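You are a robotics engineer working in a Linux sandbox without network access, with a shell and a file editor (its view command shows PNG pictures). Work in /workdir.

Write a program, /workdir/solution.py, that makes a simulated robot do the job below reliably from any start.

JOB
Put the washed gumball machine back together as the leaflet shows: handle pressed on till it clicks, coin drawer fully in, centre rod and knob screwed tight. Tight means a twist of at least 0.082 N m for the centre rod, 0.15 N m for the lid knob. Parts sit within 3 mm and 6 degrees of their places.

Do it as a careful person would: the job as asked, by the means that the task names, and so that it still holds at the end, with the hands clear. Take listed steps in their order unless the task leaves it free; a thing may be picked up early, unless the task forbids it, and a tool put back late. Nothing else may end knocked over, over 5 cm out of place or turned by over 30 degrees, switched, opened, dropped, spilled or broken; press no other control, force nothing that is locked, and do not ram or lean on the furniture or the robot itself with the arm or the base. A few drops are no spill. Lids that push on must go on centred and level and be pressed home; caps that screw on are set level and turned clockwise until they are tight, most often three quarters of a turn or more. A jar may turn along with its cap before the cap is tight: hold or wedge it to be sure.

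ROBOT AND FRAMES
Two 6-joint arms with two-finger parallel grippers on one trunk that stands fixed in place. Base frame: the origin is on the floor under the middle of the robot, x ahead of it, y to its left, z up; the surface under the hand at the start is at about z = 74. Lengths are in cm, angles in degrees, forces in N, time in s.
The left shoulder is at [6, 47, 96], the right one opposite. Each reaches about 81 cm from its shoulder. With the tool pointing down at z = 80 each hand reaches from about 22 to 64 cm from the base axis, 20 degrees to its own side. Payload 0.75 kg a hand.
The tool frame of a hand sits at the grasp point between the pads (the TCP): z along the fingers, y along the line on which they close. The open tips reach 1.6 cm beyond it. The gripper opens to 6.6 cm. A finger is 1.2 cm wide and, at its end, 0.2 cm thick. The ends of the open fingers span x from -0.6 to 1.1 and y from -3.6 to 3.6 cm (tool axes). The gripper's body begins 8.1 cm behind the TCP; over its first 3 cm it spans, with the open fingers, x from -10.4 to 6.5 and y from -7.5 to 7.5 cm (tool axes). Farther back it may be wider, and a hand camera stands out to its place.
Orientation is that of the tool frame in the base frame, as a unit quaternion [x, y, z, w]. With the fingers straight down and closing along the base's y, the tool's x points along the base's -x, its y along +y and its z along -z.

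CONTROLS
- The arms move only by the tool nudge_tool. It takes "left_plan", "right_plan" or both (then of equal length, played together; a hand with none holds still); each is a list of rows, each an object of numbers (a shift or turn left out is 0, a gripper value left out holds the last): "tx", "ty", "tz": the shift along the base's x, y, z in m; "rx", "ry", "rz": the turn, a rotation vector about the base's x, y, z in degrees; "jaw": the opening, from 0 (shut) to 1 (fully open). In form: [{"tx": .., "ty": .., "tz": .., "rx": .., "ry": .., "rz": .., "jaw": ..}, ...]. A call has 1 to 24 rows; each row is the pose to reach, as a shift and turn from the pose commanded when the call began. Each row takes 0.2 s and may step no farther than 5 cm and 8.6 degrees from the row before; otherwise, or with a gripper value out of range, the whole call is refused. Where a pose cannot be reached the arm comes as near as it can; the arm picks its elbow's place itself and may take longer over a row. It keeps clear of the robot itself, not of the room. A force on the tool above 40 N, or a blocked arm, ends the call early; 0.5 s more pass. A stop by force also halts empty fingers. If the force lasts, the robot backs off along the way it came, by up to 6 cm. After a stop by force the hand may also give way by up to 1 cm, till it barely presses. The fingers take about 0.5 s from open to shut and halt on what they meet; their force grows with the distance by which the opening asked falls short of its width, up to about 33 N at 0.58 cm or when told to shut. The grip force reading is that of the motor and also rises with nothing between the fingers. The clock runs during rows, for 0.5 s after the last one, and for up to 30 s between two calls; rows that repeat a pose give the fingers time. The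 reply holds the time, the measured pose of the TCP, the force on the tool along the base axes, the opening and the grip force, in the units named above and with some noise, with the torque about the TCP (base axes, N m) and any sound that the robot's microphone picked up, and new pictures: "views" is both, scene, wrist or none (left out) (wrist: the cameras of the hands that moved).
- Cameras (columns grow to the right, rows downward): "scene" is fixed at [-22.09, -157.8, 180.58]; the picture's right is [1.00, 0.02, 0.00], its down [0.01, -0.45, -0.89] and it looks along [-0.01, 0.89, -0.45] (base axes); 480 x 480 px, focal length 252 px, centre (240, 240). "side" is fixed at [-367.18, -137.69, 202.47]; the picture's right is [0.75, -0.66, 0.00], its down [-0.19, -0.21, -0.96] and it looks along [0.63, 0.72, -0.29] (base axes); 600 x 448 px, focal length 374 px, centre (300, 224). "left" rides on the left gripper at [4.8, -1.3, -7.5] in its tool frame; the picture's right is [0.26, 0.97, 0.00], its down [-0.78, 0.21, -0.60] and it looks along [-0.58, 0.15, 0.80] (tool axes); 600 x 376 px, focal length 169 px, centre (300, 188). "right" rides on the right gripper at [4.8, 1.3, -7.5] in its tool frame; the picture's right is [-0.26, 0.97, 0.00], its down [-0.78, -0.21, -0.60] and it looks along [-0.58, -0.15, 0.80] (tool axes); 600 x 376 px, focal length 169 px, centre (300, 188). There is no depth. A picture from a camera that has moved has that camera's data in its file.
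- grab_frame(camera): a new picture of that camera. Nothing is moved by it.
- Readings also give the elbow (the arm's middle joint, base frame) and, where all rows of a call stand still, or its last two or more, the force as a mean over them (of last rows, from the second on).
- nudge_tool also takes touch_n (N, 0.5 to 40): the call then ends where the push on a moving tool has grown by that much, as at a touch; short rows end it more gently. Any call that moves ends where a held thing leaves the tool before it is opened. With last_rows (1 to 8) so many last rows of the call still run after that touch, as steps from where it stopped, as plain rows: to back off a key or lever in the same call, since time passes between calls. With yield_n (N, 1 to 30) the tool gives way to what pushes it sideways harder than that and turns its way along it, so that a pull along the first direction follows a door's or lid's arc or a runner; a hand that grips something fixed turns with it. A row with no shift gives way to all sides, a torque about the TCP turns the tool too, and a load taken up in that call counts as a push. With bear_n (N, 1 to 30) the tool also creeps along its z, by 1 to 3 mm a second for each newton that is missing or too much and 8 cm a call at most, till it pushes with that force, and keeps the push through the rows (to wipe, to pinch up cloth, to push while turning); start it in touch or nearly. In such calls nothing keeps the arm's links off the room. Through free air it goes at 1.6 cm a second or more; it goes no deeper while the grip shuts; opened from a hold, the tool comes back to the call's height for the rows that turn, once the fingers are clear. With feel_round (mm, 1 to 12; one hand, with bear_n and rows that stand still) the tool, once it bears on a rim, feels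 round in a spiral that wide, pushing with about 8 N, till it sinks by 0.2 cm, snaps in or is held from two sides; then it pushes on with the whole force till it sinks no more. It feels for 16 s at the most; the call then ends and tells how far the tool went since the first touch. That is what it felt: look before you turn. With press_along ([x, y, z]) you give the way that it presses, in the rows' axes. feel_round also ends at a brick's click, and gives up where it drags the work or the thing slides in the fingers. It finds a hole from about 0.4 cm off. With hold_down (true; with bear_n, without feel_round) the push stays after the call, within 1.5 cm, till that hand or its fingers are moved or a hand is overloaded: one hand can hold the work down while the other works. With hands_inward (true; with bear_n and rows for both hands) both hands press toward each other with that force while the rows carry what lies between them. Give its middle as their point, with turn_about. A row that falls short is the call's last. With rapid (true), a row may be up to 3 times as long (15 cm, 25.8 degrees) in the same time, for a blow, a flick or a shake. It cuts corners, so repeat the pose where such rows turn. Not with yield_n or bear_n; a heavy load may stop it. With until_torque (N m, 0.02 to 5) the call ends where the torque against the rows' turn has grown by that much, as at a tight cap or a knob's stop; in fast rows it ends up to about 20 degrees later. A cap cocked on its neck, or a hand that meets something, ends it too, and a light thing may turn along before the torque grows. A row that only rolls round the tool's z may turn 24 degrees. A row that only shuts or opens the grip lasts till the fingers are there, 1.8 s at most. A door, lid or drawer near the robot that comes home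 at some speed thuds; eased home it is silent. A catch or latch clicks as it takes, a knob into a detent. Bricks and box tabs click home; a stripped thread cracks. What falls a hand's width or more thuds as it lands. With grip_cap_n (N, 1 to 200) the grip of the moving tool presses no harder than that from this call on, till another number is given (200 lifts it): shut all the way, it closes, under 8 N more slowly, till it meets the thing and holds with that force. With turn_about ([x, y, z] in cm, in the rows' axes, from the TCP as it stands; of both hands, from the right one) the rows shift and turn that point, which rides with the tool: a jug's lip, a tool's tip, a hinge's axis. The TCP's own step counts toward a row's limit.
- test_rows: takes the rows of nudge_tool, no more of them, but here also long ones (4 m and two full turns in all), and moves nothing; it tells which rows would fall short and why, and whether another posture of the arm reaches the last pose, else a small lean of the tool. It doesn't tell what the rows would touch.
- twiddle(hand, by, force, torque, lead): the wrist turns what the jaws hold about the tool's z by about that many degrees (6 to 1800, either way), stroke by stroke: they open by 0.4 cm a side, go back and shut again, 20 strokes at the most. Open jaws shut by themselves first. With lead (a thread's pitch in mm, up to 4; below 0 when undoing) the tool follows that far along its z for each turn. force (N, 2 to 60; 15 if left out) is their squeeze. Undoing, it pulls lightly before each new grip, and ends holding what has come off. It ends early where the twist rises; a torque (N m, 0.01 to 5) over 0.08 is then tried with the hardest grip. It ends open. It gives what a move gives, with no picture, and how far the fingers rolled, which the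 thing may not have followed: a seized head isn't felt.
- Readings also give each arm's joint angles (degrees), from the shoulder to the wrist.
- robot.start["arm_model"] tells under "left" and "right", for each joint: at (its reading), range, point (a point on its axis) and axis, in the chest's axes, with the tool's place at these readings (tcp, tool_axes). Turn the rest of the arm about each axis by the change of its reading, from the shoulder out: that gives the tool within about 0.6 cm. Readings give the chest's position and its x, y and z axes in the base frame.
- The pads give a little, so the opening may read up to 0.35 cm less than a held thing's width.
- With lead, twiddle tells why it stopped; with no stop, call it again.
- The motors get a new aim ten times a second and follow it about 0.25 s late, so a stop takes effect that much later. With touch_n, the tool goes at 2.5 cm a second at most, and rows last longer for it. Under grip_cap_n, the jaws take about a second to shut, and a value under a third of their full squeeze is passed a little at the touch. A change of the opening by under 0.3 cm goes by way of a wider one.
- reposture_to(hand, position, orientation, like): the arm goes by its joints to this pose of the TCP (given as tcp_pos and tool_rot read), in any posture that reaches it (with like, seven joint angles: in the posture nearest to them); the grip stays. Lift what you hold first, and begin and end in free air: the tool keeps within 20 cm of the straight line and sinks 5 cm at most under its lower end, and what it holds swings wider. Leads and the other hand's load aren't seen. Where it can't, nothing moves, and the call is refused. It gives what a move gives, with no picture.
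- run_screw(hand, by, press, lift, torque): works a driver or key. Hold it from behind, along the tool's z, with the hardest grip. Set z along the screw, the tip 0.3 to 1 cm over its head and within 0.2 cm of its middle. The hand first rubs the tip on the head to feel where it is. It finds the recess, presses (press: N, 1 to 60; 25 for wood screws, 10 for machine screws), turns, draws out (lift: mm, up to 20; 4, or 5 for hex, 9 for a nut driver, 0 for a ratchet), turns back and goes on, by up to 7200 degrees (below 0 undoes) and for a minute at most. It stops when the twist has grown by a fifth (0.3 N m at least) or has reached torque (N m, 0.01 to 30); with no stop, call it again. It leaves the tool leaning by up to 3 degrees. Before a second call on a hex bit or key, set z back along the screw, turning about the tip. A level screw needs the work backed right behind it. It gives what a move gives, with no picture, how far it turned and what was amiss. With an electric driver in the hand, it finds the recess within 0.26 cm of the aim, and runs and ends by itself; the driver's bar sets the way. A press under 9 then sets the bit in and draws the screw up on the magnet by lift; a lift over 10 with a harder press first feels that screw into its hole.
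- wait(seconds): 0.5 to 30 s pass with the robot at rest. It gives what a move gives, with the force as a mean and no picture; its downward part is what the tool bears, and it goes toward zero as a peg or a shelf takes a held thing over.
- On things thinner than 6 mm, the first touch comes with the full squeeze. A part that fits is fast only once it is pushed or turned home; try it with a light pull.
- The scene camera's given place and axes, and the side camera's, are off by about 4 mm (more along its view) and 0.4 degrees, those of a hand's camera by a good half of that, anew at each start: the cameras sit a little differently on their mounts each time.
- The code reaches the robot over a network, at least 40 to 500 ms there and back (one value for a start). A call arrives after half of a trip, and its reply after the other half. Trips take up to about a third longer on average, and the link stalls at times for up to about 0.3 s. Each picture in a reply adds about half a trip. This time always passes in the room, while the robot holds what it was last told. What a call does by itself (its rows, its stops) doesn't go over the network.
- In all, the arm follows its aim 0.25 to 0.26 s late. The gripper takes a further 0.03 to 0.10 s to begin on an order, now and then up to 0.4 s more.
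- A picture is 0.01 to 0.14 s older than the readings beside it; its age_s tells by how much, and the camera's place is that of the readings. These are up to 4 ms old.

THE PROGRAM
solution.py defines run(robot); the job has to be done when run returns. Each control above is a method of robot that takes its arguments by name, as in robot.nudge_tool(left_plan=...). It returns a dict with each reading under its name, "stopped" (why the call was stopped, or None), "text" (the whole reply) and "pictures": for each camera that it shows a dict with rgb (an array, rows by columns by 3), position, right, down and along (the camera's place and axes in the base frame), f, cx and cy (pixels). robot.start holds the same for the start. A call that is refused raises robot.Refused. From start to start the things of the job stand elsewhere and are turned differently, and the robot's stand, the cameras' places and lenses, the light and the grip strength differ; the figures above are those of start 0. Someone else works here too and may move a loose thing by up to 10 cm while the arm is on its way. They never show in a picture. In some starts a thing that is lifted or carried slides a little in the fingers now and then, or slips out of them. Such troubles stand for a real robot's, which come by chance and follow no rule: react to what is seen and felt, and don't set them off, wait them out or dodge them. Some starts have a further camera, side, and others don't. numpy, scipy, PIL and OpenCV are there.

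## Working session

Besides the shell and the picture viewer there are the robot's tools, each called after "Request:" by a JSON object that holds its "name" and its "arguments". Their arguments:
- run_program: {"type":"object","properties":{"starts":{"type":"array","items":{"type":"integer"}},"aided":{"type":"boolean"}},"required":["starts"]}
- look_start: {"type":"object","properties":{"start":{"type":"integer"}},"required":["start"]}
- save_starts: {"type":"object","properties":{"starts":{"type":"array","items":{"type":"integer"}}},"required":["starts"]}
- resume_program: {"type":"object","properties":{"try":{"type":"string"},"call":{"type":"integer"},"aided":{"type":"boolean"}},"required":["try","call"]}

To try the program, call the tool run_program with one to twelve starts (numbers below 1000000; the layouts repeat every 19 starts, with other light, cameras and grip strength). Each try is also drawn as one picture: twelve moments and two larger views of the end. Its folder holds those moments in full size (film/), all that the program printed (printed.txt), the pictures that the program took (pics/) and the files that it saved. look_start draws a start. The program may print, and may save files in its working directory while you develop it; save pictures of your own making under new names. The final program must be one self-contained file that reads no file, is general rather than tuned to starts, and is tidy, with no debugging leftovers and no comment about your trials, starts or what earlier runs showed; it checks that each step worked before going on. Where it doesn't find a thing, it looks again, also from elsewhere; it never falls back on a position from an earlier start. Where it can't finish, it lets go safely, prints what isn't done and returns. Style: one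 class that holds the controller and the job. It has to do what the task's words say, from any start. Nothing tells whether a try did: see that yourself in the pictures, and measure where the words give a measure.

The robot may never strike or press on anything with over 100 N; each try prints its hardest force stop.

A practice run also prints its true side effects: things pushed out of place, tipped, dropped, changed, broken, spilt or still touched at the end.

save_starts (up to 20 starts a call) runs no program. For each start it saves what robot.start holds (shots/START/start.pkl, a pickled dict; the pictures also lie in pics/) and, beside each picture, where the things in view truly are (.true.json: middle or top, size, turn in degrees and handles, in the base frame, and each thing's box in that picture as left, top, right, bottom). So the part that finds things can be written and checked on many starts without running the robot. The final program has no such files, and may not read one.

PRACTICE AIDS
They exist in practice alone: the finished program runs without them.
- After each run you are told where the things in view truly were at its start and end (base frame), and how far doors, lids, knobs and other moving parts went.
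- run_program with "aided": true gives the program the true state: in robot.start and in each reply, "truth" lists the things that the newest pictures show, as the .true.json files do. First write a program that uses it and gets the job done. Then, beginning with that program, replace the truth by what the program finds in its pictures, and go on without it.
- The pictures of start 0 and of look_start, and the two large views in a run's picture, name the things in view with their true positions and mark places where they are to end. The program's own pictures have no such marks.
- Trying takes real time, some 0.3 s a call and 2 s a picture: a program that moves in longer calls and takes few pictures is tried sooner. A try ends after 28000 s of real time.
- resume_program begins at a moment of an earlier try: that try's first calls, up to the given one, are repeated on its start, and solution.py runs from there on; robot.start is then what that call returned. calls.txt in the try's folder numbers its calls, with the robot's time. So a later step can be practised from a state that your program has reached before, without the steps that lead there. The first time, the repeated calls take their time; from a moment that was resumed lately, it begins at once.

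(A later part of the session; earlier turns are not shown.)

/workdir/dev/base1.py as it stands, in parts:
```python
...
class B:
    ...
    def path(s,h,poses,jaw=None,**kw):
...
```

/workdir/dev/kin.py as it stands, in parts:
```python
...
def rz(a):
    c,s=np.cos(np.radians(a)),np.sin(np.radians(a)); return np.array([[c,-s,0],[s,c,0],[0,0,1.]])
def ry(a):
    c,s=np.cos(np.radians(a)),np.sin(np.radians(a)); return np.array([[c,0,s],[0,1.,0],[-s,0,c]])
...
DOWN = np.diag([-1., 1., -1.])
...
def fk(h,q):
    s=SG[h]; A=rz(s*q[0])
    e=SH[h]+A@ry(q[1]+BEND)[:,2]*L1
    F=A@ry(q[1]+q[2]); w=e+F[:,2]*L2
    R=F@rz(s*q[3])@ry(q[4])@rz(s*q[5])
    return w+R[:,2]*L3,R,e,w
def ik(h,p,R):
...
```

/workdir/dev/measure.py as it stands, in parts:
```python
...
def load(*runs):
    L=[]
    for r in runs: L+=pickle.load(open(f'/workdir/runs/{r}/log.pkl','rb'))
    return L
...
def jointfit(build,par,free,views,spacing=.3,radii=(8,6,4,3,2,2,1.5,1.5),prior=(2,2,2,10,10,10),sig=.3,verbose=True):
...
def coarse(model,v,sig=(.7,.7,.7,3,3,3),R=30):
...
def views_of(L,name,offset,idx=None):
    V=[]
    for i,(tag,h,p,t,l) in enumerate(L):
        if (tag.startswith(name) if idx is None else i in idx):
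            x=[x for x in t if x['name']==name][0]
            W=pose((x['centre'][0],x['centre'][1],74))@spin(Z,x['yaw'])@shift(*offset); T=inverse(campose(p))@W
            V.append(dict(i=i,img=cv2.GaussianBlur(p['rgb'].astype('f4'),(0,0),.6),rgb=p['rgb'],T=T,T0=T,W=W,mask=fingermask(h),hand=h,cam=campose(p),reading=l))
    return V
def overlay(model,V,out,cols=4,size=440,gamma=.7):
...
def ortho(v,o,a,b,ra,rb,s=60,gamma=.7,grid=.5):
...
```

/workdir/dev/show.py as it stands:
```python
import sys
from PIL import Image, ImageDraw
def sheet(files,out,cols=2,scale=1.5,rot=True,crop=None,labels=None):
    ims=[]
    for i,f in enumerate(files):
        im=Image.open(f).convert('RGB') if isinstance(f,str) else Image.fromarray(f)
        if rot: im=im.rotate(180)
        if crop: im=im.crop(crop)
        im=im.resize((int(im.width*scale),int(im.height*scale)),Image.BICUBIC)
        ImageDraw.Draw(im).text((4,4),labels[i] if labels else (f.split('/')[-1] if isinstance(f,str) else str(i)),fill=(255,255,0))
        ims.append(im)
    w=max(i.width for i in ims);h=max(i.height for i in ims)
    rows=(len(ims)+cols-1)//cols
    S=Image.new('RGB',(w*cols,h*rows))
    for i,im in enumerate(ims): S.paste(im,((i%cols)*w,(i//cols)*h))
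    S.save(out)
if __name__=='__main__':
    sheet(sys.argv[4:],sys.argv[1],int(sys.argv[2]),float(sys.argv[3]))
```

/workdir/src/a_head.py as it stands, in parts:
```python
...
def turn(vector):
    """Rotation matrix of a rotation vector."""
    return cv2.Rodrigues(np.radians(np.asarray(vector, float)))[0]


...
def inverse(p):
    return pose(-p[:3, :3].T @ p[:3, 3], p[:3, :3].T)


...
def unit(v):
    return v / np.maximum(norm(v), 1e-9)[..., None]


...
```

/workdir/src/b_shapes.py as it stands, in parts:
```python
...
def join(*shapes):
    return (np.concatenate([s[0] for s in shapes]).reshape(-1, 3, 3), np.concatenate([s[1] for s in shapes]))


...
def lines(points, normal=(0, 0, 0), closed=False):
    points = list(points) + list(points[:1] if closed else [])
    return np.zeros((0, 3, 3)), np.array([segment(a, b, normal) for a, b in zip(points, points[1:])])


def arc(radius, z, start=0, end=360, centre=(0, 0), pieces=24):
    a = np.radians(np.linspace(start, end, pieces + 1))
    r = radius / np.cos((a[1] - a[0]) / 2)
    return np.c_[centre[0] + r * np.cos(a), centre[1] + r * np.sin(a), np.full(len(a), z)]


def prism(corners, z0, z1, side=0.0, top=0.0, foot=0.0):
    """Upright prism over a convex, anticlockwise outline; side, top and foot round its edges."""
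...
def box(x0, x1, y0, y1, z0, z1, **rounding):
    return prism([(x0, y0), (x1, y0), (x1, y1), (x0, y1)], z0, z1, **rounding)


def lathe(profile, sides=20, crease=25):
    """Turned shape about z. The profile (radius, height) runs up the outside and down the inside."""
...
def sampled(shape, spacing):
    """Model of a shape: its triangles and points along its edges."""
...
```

View /tmp/a.png

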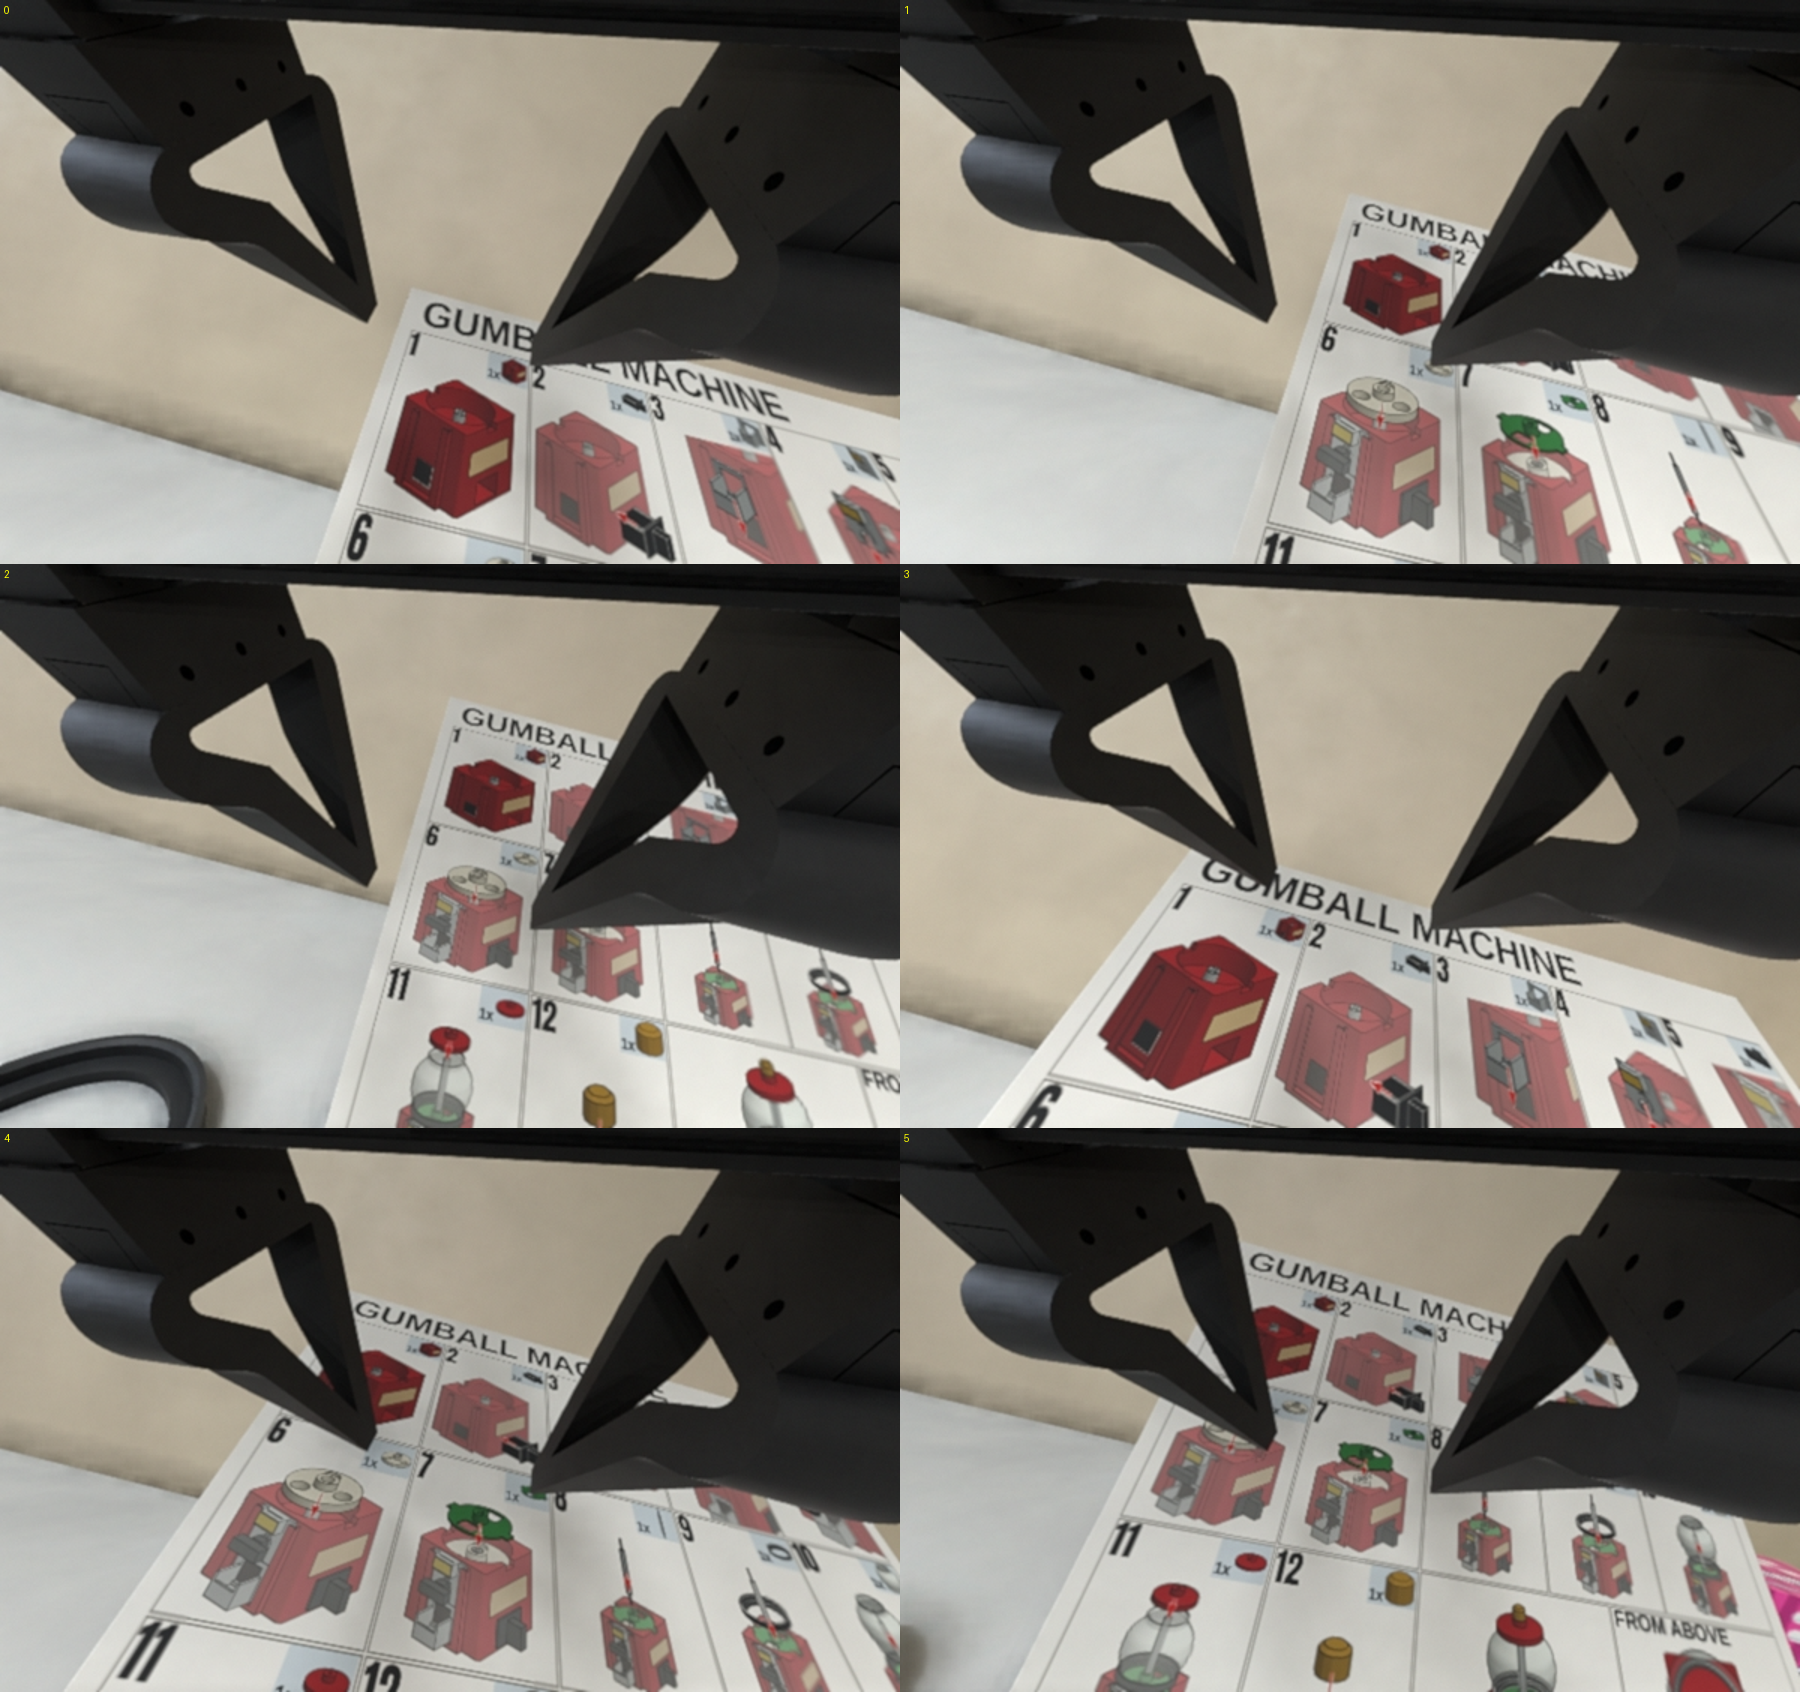

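View /tmp/b.png

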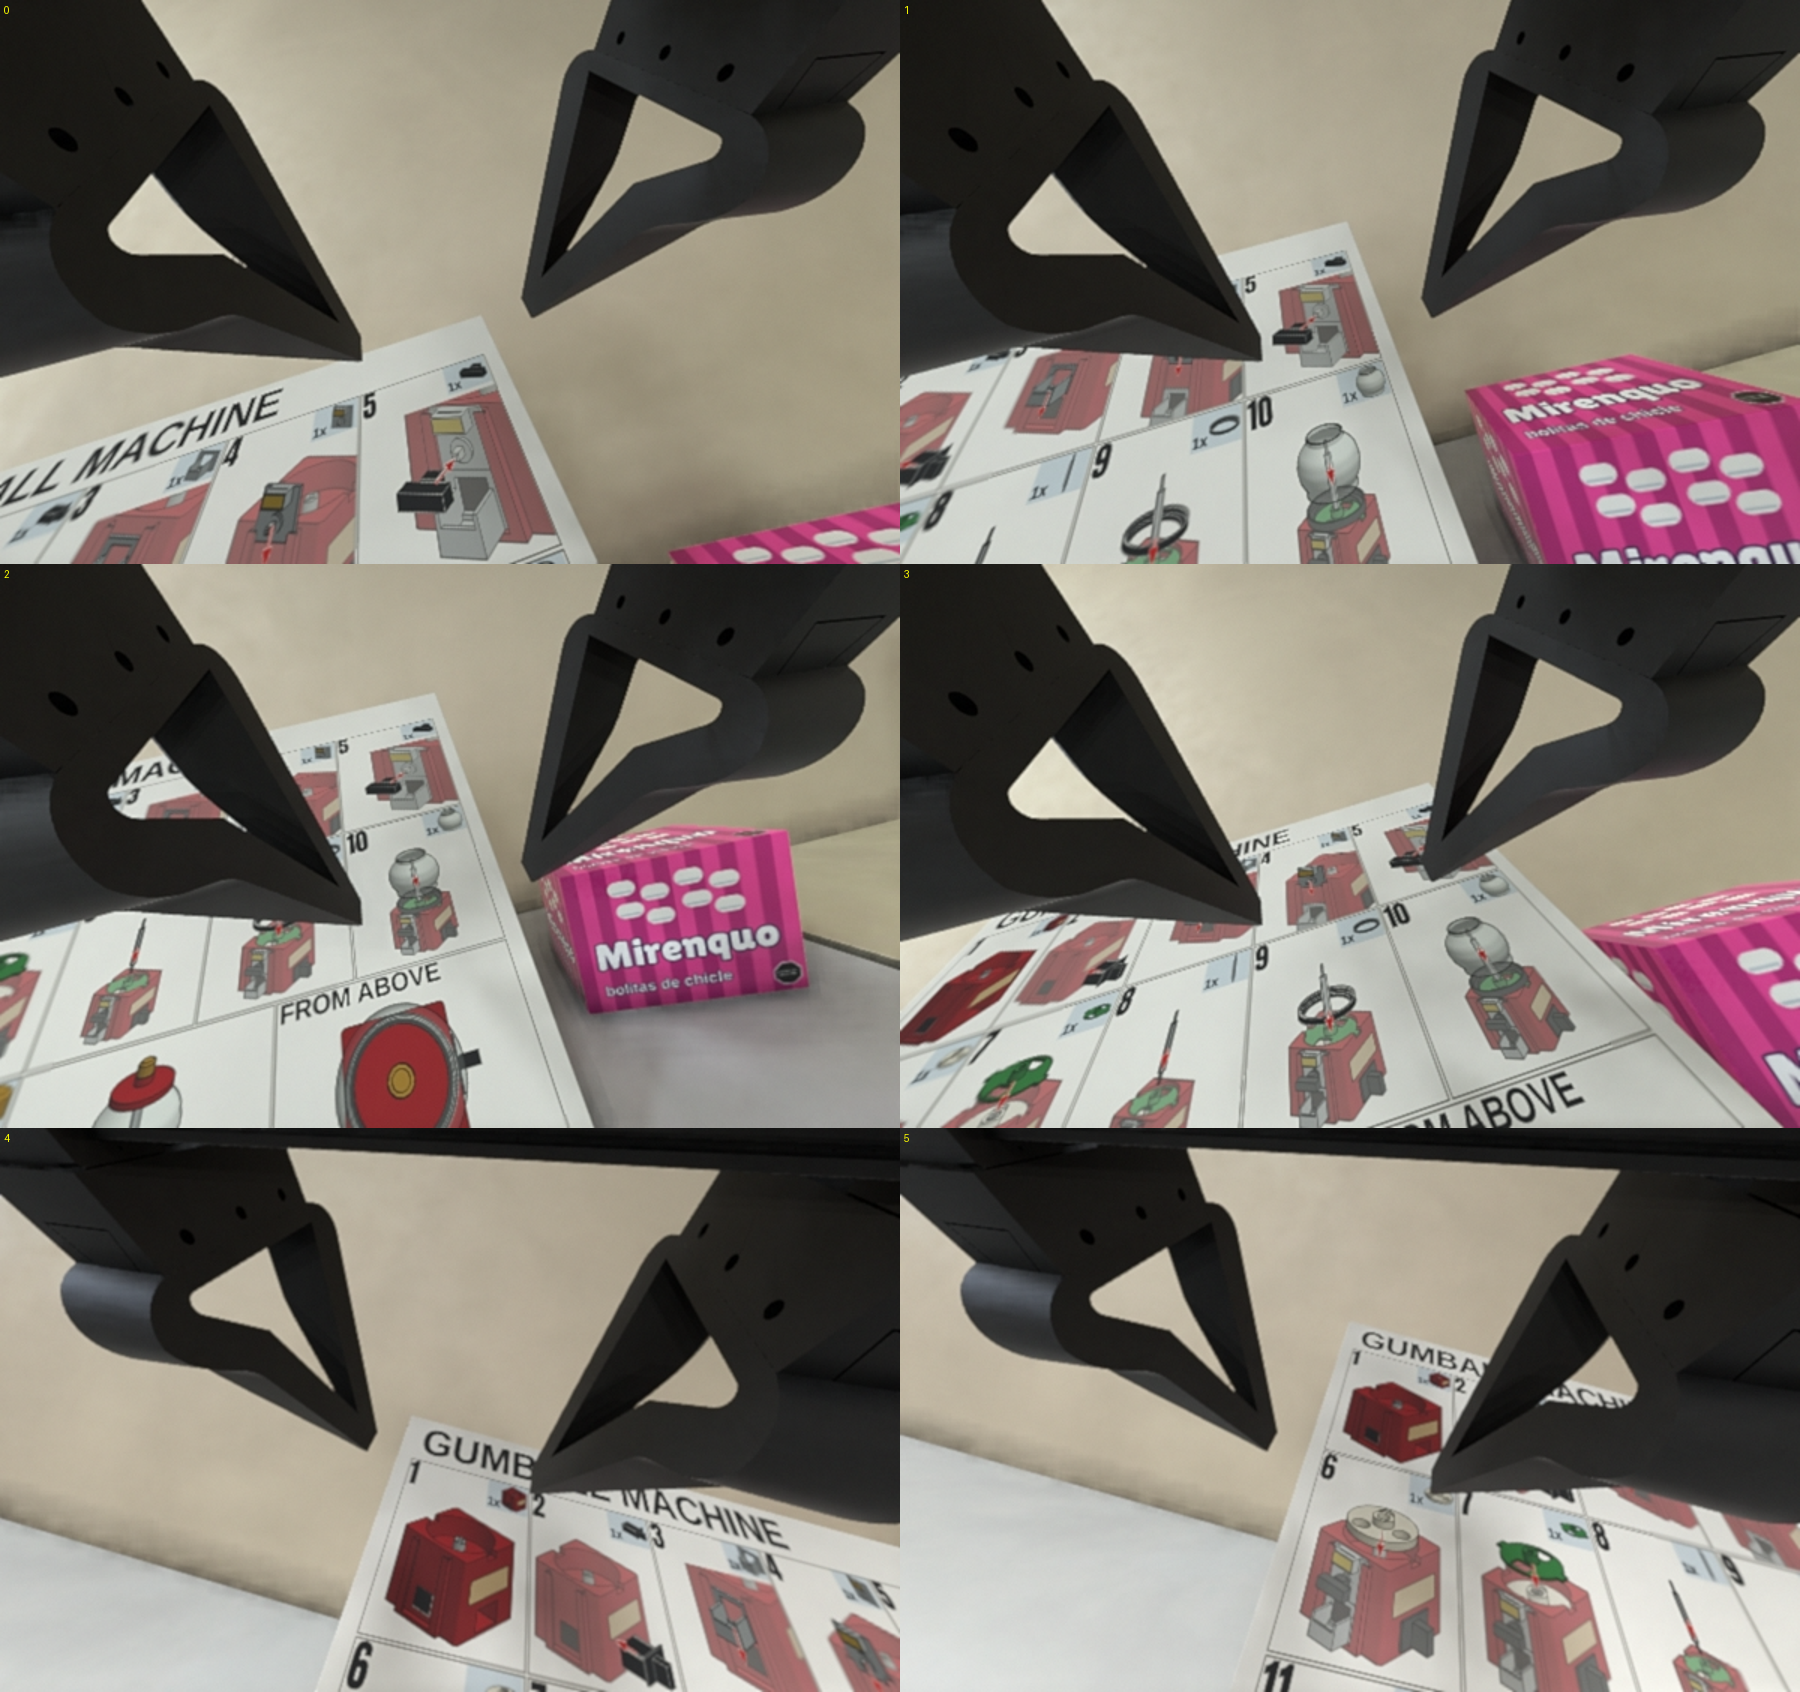

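```bash
cd /workdir && export OMP_NUM_THREADS=1 && (cat dev/kin.py; cat <<'E'
import pickle
def run(robot):
    log=[]; h='right'
    rng=np.random.default_rng(1)
    for p,R in (((38,-12,94),rz(20)@DOWN),((36,-30,94),rz(30)@ry(-40)@DOWN)):
        q0=ik(h,p,R)[0]
        r=robot.reposture_to(hand=h,position=[float(x) for x in p],orientation=[float(x) for x in Rot.from_matrix(R).as_quat()],like=[float(x) for x in np.insert(q0,2,0)])
        print(r['text'][:300])
        log.append((q0,r)); cur=fk(h,q0)[:2]
        seq=list(np.arange(1,8))+list(np.arange(6,-8,-1))+list(np.arange(-6,4))
        sc=np.array([.12,.15,.2,.3,.3,.3])
        Q=[q0+k*sc for k in seq]+[q0+rng.normal(size=6)*sc*4 for _ in range(14)]
        for q in Q:
            pp,RR=fk(h,q)[:2]; d=(pp-cur[0])/100; w=Rot.from_matrix(RR@cur[1].T).as_rotvec(degrees=True)
            row={k:float(v) for k,v in zip(('tx','ty','tz','rx','ry','rz'),np.r_[d,w])}
            r=robot.nudge_tool(right_plan=[row]); cur=(pp,RR); log.append((q,r))
        for k in range(2): log.append((q,robot.wait(seconds=1)))
    pickle.dump(log,open('servo.pkl','wb'))
E
) > solution.py
```

```text
(no output)
```

Request:
{"name": "run_program", "arguments": {"starts": [0,1,2], "aided": true}}

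```text
start 0: the program ran to its end; ended at 93 s after 96 calls; force stops 0; side effects: none; picture: runs/007_start0/film.png
truly, at the start (base frame, cm): gumball machine body middle [43.9, -4.8, 78.5], turned -8.0 degrees; coin drawer middle [36.2, -29.2, 75.3], turned -167.0 degrees; gumball chute middle [62.3, 0.1, 75.7], turned 102.0 degrees; coin plate middle [45.8, -16.7, 74.8], turned -74.0 degrees; dispensing wheel middle [36.5, 14.1, 75.0], turned -152.0 degrees; baffle plate middle [61.0, -30.3, 74.7], turned 98.0 degrees; globe ring middle [58.9, 29.9, 74.8], turned 136.0 degrees; gumball globe middle [55.9, 14.1, 79.0], turned 1.0 degrees; globe lid middle [37.7, 40.3, 75.1], turned 162.0 degrees; turning handle middle [62.7, -18.0, 75.2], turned 129.0 degrees; centre rod middle [47.3, -26.9, 81.9], turned -68.0 degrees; rod rest middle [47.3, -26.9, 75.5], turned -68.0 degrees
truly, at the end (base frame, cm): gumball machine body middle [43.9, -4.8, 78.5], turned -8.0 degrees; coin drawer middle [36.2, -29.2, 75.3], turned -167.0 degrees; gumball chute middle [62.3, 0.1, 75.7], turned 102.0 degrees; coin plate middle [45.8, -16.7, 74.8], turned -74.0 degrees; dispensing wheel middle [36.5, 14.1, 75.0], turned -152.0 degrees; baffle plate middle [61.0, -30.3, 74.7], turned 98.0 degrees; globe ring middle [58.9, 29.9, 74.8], turned 136.0 degrees; gumball globe middle [55.9, 14.1, 79.0], turned 1.0 degrees; globe lid middle [37.7, 40.3, 75.1], turned 162.0 degrees; turning handle middle [62.7, -18.0, 75.2], turned 129.0 degrees; centre rod middle [47.3, -26.9, 81.9], turned -68.0 degrees; lid knob middle [53.7, -7.2, 74.9], turned 40.0 degrees; rod rest middle [47.3, -26.9, 75.5], turned -68.0 degrees
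time_s: 1.2
left_tcp_pos: [32.48, 14.05, 102.25]
left_tool_rot: [0.0, 1.0, 0.004, -0.004]
left_contact_force: [-0.2, -0.9, 0.3]
left_moment: [-0.07, -0.21, -0.02]
left_finger_gap: 6.6
left_grasp_force: 0.0
left_joint angles: [51.1, 13.1, 0.0, 80.1, 0.1, 87.6, 51.1]
left_elbow: [13.89, 37.38, 124.1]

time_s: 47.3
left_tcp_pos: [32.49, 14.1, 102.24]
left_tool_rot: [-0.001, 1.0, 0.005, -0.006]
left_contact_force: [0.3, -0.2, -0.9]
left_moment: [0.03, -0.01, 0.05]
left_finger_gap: 6.6
left_grasp_force: 0.0
left_joint angles: [51.0, 13.1, 0.0, 80.1, 0.2, 87.7, 51.1]
left_elbow: [13.89, 37.38, 124.1]

start 1: the program ran to its end; ended at 88 s after 96 calls; force stops 0; side effects: none; picture: runs/007_start1/film.png
truly, at the start (base frame, cm): gumball machine body middle [40.5, 5.6, 78.5], turned -139.0 degrees; coin drawer middle [43.8, -11.2, 75.3], turned -169.0 degrees; gumball chute middle [55.4, 6.7, 75.7], turned 26.0 degrees; coin plate middle [29.6, -19.0, 74.8], turned 173.0 degrees; dispensing wheel middle [30.7, 28.6, 75.0], turned 9.0 degrees; baffle plate middle [52.1, -28.1, 74.7], turned 128.0 degrees; globe ring middle [59.6, 44.6, 74.8], turned -105.0 degrees; gumball globe middle [60.3, 19.7, 79.0], turned -74.0 degrees; globe lid middle [44.7, 28.4, 75.1], turned -75.0 degrees; turning handle middle [36.1, -14.9, 75.2], turned 62.0 degrees; centre rod middle [62.7, -7.6, 81.9], turned -98.0 degrees; lid knob middle [35.2, -34.6, 74.9], turned 117.0 degrees
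truly, at the end (base frame, cm): gumball machine body middle [40.5, 5.6, 78.5], turned -139.0 degrees; coin drawer middle [43.8, -11.2, 75.3], turned -169.0 degrees; gumball chute middle [55.4, 6.7, 75.7], turned 26.0 degrees; coin plate middle [29.6, -19.0, 74.8], turned 173.0 degrees; dispensing wheel middle [30.7, 28.6, 75.0], turned 9.0 degrees; baffle plate middle [52.1, -28.1, 74.7], turned 128.0 degrees; globe ring middle [59.6, 44.6, 74.8], turned -105.0 degrees; gumball globe middle [60.3, 19.7, 79.0], turned -74.0 degrees; globe lid middle [44.7, 28.4, 75.1], turned -75.0 degrees; turning handle middle [36.1, -14.9, 75.2], turned 62.0 degrees; centre rod middle [62.7, -7.6, 81.9], turned -98.0 degrees; rod rest middle [62.7, -7.6, 75.5], turned -98.0 degrees
time_s: 1.3
left_tcp_pos: [31.29, 16.68, 107.16]
left_tool_rot: [0.0, 1.0, 0.004, -0.003]
left_contact_force: [-3.2, 4.5, -4.4]
left_moment: [-0.22, -0.07, 0.0]
left_finger_gap: 6.59
left_grasp_force: 0.0
left_joint angles: [50.2, 7.4, 0.0, 78.5, 0.0, 94.7, 50.2]
left_elbow: [12.26, 39.67, 124.91]
r
time_s: 45.9
left_tcp_pos: [31.3, 16.65, 107.16]
left_tool_rot: [0.0, 1.0, 0.005, -0.003]
left_contact_force: [-1.1, 0.6, -0.9]
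left_moment: [-0.04, 0.01, -0.02]
left_finger_gap: 6.59
left_grasp_force: 0.1
left_joint angles: [50.3, 7.5, 0.0, 78.4, -0.1, 94.8, 50.2]
left_elbow: [12.24, 39.58, 125.09]

start 2: the program ran to its end; ended at 105 s after 96 calls; force stops 0; side effects: none; picture: runs/007_start2/film.png
truly, at the start (base frame, cm): gumball machine body middle [52.5, -7.6, 78.5], turned 176.0 degrees; coin drawer middle [34.9, -23.4, 75.3], turned -155.0 degrees; gumball chute middle [42.8, 4.5, 75.7], turned 168.0 degrees; coin plate middle [51.6, -34.2, 74.8], turned -101.0 degrees; dispensing wheel middle [38.4, 18.4, 75.0], turned -48.0 degrees; baffle plate middle [65.7, -37.3, 74.7], turned -76.0 degrees; globe ring middle [70.0, 36.7, 74.8], turned -174.0 degrees; gumball globe middle [57.0, 18.3, 79.0], turned 69.0 degrees; globe lid middle [47.9, 40.5, 75.1], turned 68.0 degrees; turning handle middle [44.8, 9.3, 75.2], turned -10.0 degrees; centre rod middle [53.4, -20.3, 81.9], turned -102.0 degrees; lid knob middle [37.5, -5.5, 74.9], turned -42.0 degrees; rod rest middle [53.4, -20.3, 75.5], turned -102.0 degrees
truly, at the end (base frame, cm): gumball machine body middle [52.5, -7.6, 78.5], turned 176.0 degrees; coin drawer middle [34.9, -23.4, 75.3], turned -155.0 degrees; gumball chute middle [42.8, 4.5, 75.7], turned 168.0 degrees; coin plate middle [51.6, -34.2, 74.8], turned -101.0 degrees; dispensing wheel middle [38.4, 18.4, 75.0], turned -48.0 degrees; baffle plate middle [65.7, -37.3, 74.7], turned -76.0 degrees; globe ring middle [70.0, 36.7, 74.8], turned -174.0 degrees; gumball globe middle [57.0, 18.3, 79.0], turned 69.0 degrees; globe lid middle [47.9, 40.5, 75.1], turned 68.0 degrees; turning handle middle [44.8, 9.3, 75.2],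 turned -10.0 degrees; centre rod middle [53.4, -20.3, 81.9], turned -102.0 degrees; lid knob middle [37.5, -5.5, 74.9], turned -42.0 degrees; rod rest middle [53.4, -20.3, 75.5], turned -102.0 degrees
time_s: 1.3
left_tcp_pos: [32.69, 13.56, 100.91]
left_tool_rot: [0.001, 1.0, 0.003, -0.003]
left_contact_force: [-1.9, 2.3, -1.2]
left_moment: [-0.06, -0.12, -0.02]
left_finger_gap: 6.6
left_grasp_force: 0.1
left_joint angles: [51.4, 14.1, 0.0, 81.1, 0.1, 85.3, 51.2]
left_elbow: [14.05, 36.79, 123.4
time_s: 53.7
left_tcp_pos: [32.73, 13.56, 100.91]
left_tool_rot: [0.0, 1.0, 0.004, -0.004]
left_contact_force: [-0.5, -0.5, -0.2]
left_moment: [0.0, 0.01, 0.01]
left_finger_gap: 6.6
left_grasp_force: 0.0
left_joint angles: [51.3, 14.2, 0.0, 81.0, 0.2, 85.4, 51.2]
left_elbow: [14.3, 36.76, 123.44]
ri
```

```bash
cd /workdir && export OMP_NUM_THREADS=1 && cat > /tmp/sv.py <<'E'
import sys; sys.path.insert(0,'/workdir/dev')
from kin import *
import pickle,cv2
np.set_printoptions(precision=2,suppress=True,linewidth=200)
def meas(r,h='right'):
    q=np.delete(r[h+'_joint angles'],2).astype(float); q0=q.copy()
    R0=Rot.from_quat(r[h+'_tool_rot']).as_matrix()
    def res(q):
        p,R,e,w=fk(h,q); return np.r_[(p-r[h+'_tcp_pos'])/.01,(e-r[h+'_elbow'])/.02,Rot.from_matrix(R@R0.T).as_rotvec(degrees=True)/.04,(q-q0)/.03]
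    for _ in range(2):
        f=res(q); J=np.stack([(res(q+1e-3*e)-f)/1e-3 for e in np.eye(6)],1); q=q-np.linalg.lstsq(J,f,rcond=None)[0]
    return q
im=np.full((6*190,1800,3),255,np.uint8)
for si,s in enumerate((0,1,2)):
    L=pickle.load(open(f'/workdir/runs/007_start{s}/servo.pkl','rb'))
    C=np.array([l[0] for l in L]); M=np.array([meas(l[1]) for l in L]); n=len(L)//2
    base=np.r_[[C[0]]*n,[C[n]]*n]
    for j in range(6):
        for A,col in ((C-base,(0,0,0)),(M-base,(0,0,255)),(M-C,(255,0,0))):
            pts=np.c_[si*600+np.arange(len(L))*6,j*190+95-A[:,j]/[.12,.15,.2,.3,.3,.3][j]*9].astype(np.int32)
            cv2.polylines(im,[pts],False,col,1,cv2.LINE_AA)
    for k in (0,1):
        E=(M-C)[k*n:(k+1)*n]; print(s,k,'centre',(E.max(0)+E.min(0))/2,'half',(E.max(0)-E.min(0))/2)
cv2.imwrite('/tmp/a.png',im)
print(L[3][1]['text'])
E
python /tmp/sv.py
```

```text
0 0 centre [0.   1.07 0.61 0.02 0.02 0.06] half [0.33 1.08 0.77 0.39 0.59 0.48]
0 1 centre [ 0.01  0.69  0.38 -0.15  0.21  0.13] half [0.32 0.99 0.71 1.25 0.55 1.56]
1 0 centre [ 0.02  1.34  0.38 -0.07 -0.13  0.08] half [0.32 0.99 0.71 0.39 0.65 0.45]
1 1 centre [-0.05  0.58  0.26 -0.24  0.26  0.21] half [0.33 0.95 0.74 1.63 0.67 1.93]
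2 0 centre [-0.04  1.14  0.22 -0.01  0.02 -0.11] half [0.27 1.09 0.57 0.48 0.58 0.47]
2 1 centre [ 0.03  0.83  0.42 -0.06  0.27  0.03] half [0.37 0.94 0.71 1.19 0.6  1.67]
time_s: 4.3
left_tcp_pos: [32.7, 13.56, 100.92]
left_tool_rot: [0.0, 1.0, 0.003, -0.003]
left_contact_force: [-2.5, 2.1, -2.2]
left_moment: [-0.05, -0.09, 0.03]
left_finger_gap: 6.6
left_grasp_force: 0.1
left_joint angles: [51.4, 14.1, 0.0, 81.1, 0.1, 85.3, 51.2]
left_elbow: [14.05, 36.79, 123.41]
right_tcp_pos: [37.28, -12.14, 93.18]
right_tool_rot: [-0.166, 0.986, -0.005, -0.018]
right_contact_force: [-0.1, -0.4, 2.9]
right_moment: [0.24, -0.34, 0.05]
right_finger_gap: 6.61
right_grasp_force: 0.0
right_joint angles: [47.7, 25.8, 0.0, 78.2, 0.9, 78.0, 28.3]
right_elbow: [18.34, -33.08, 120.24]
right joints allow a turn about the tool's z of: [140.0, -200.0]
chest position: [0.0, -0.02, 96.02]
chest axes: [[1.0, 0.0, 0.0], [0.0, 1.0, 0.0], [0.0, 0.0, 1.0]]
```

View /tmp/a.png

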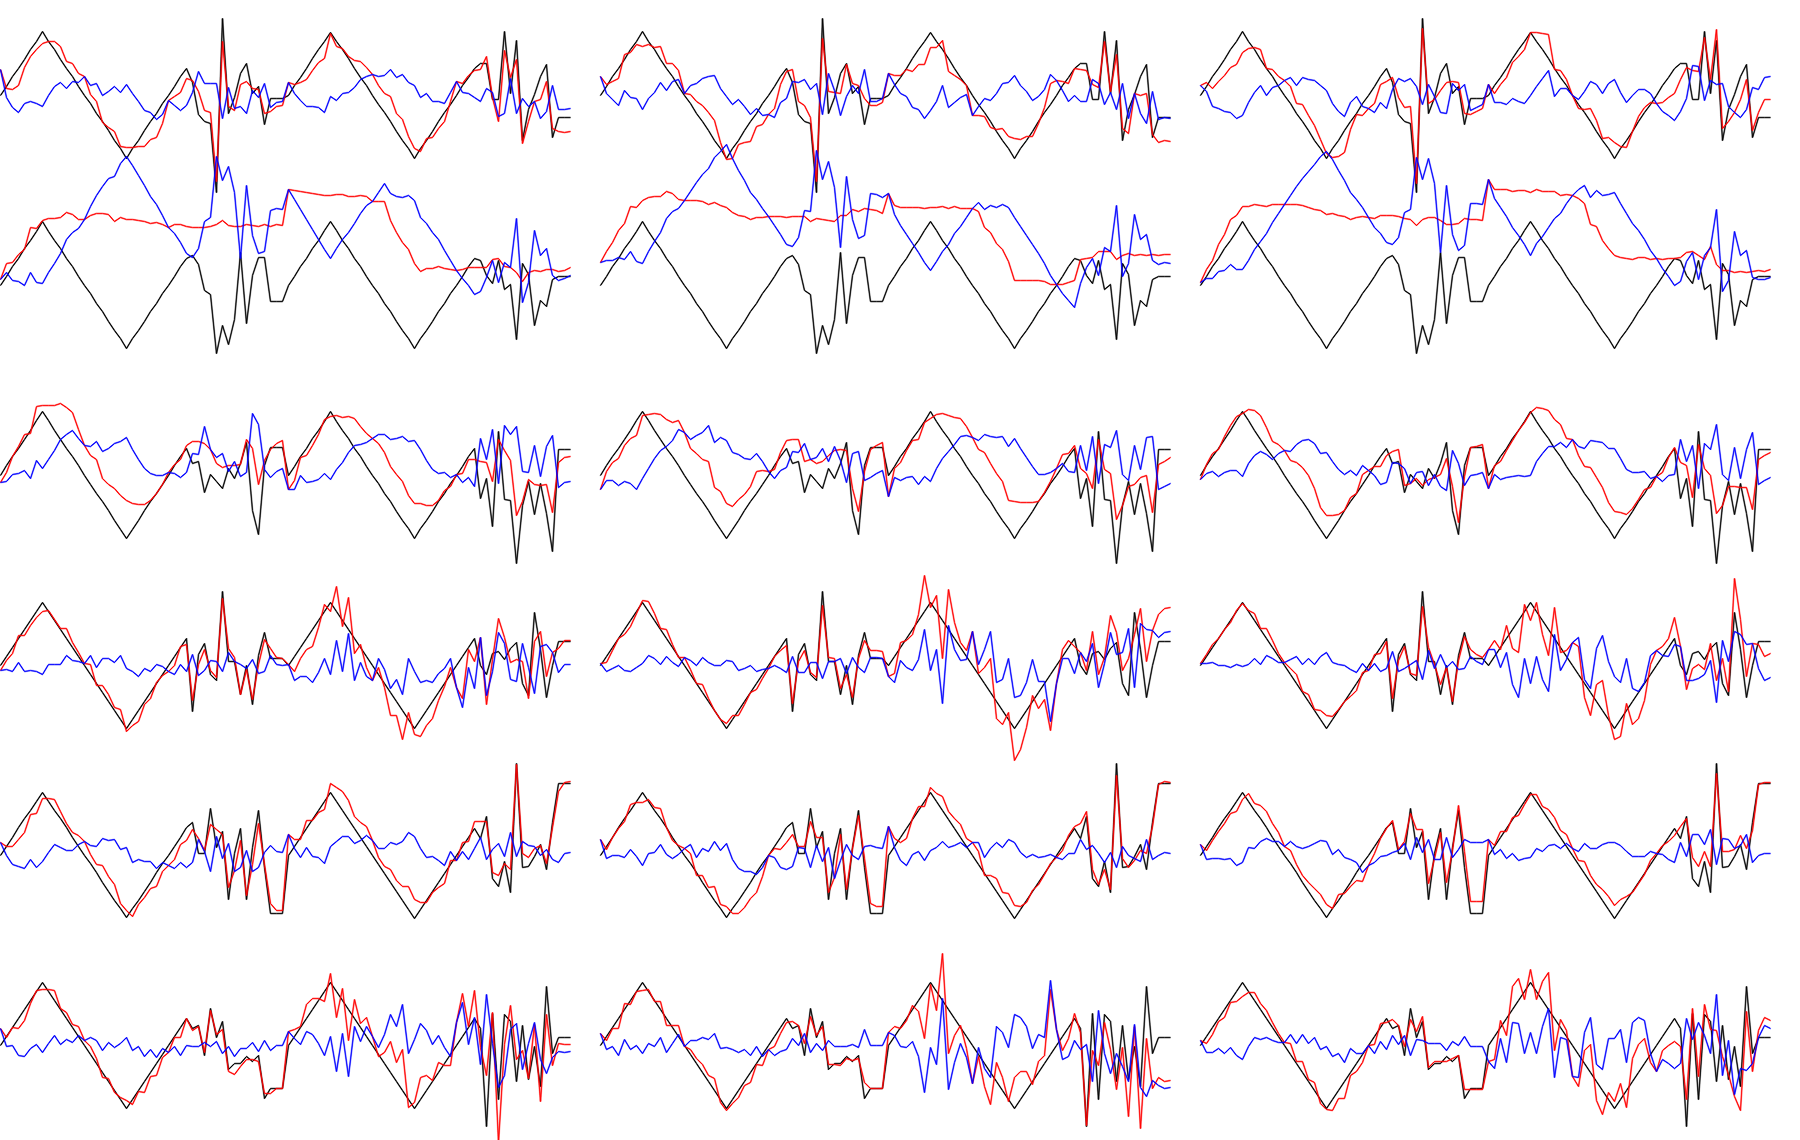

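```bash
cd /workdir && export OMP_NUM_THREADS=1 && cat > dev/m_globe.py <<'E'
from measure import *
np.seterr(all='ignore')
def globe(p):
    zs=np.linspace(p['z0'],p['z1'],9)
    prof=[(p['r0'],0),(p['r0'],p['z0'])]+[(p['a%d'%i],z) for i,z in enumerate(zs[1:-1])]+[(p['r1'],p['z1']),(p['r1'],10)]
    s=lathe(prof,crease=89)
    return join((np.zeros((0,3,3)),s[1][s[1][:,12]<0]),lines(arc(p['r0'],0,pieces=32)),lines(arc(p['r1'],10,pieces=32)),lines(arc(p['i1'],10,pieces=32)),lines(arc(p['i0'],0,pieces=32)))
par=dict(r0=4.9,z0=.9,z1=9.,r1=4.2,i1=3.85,i0=4.55,**{'a%d'%i:r for i,r in enumerate((5.6,6.1,6.35,6.35,6.15,5.8,5.1))})
L=load('005_start10'); V=views_of(L,'gumball globe',(0,0,0)); m=sampled(globe(par),.3)
for v in V: coarse(m,v,sig=(.8,.8,.5,2.5,2.5,2.5),R=40)
par=jointfit(globe,par,list(par),V,.2,radii=(6,6,5,4,3,2,2,1.5,1.5),prior=(2,2,2,4,4,4))
overlay(sampled(globe(par),.3),V,'/tmp/a.png',3,600,1.3)
v=V[2]; eye=inverse(v['T'])[:3,3]; a=unit(np.cross(Z,eye))
L=load('005_start9'); W=views_of(L,'centre rod',(0,0,0))
def rod(p):
    hexa=[turn(Z*(30+60*k))[:2,0]*p['r'] for k in range(6)]
    return join(box(-3,3,-3,3,0,p['b']),lathe([(p['br'],p['b']),(p['br'],3),(0,3)]),prism(hexa,p['h0'],p['h1']),lathe([(p['t'],p['h1']),(p['t'],14.8),(0,14.9)]))
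pr=dict(r=.69,b=.5,br=1.6,h0=3,h1=12.3,t=.3); m=sampled(rod(pr),.2)
for v in W: coarse(m,v,sig=(.8,.8,.5,2.5,2.5,2.5),R=40)
W=[W[0],W[3]]
pr=jointfit(rod,pr,list(pr),W,.2,radii=(6,6,5,4,3,2,2,1.5,1.5),prior=(2,2,2,4,4,4))
overlay(sampled(rod(pr),.3),W,'/tmp/b.png',3,600,1.)
v=W[1]; eye=inverse(v['T'])[:3,3]; a=unit(np.cross(Z,eye))
o=cv2.resize(ortho(v,(0,0,0),a,Z,(-3,3),(0,16),50,1.,1)[...,::-1],None,fx=.75,fy=.75)
cv2.imwrite('/tmp/a.png',np.vstack([cv2.imread('/tmp/a.png'),np.hstack([cv2.imread('/tmp/b.png')[:,:1800-o.shape[1]],o])]))
E
python dev/m_globe.py
```

```text
r0=4.795(0.009) z0=1.057(0.051) z1=8.692(0.044) r1=4.282(0.015) i1=4.090(0.014) i0=4.794(0.009) a0=5.551(0.054) a1=6.027(0.040) a2=6.343(0.033) a3=6.336(0.027) a4=6.164(0.025) a5=5.962(0.030) a6=5.295(0.056)
516/0.66/0.26 519/0.50/0.70 572/0.77/0.44
r=0.704(0.004) b=0.495(0.021) br=1.583(0.005) h0=3.213(0.036) h1=12.365(0.016) t=0.297(0.004)
322/0.91/0.19 477/0.84/0.21
```

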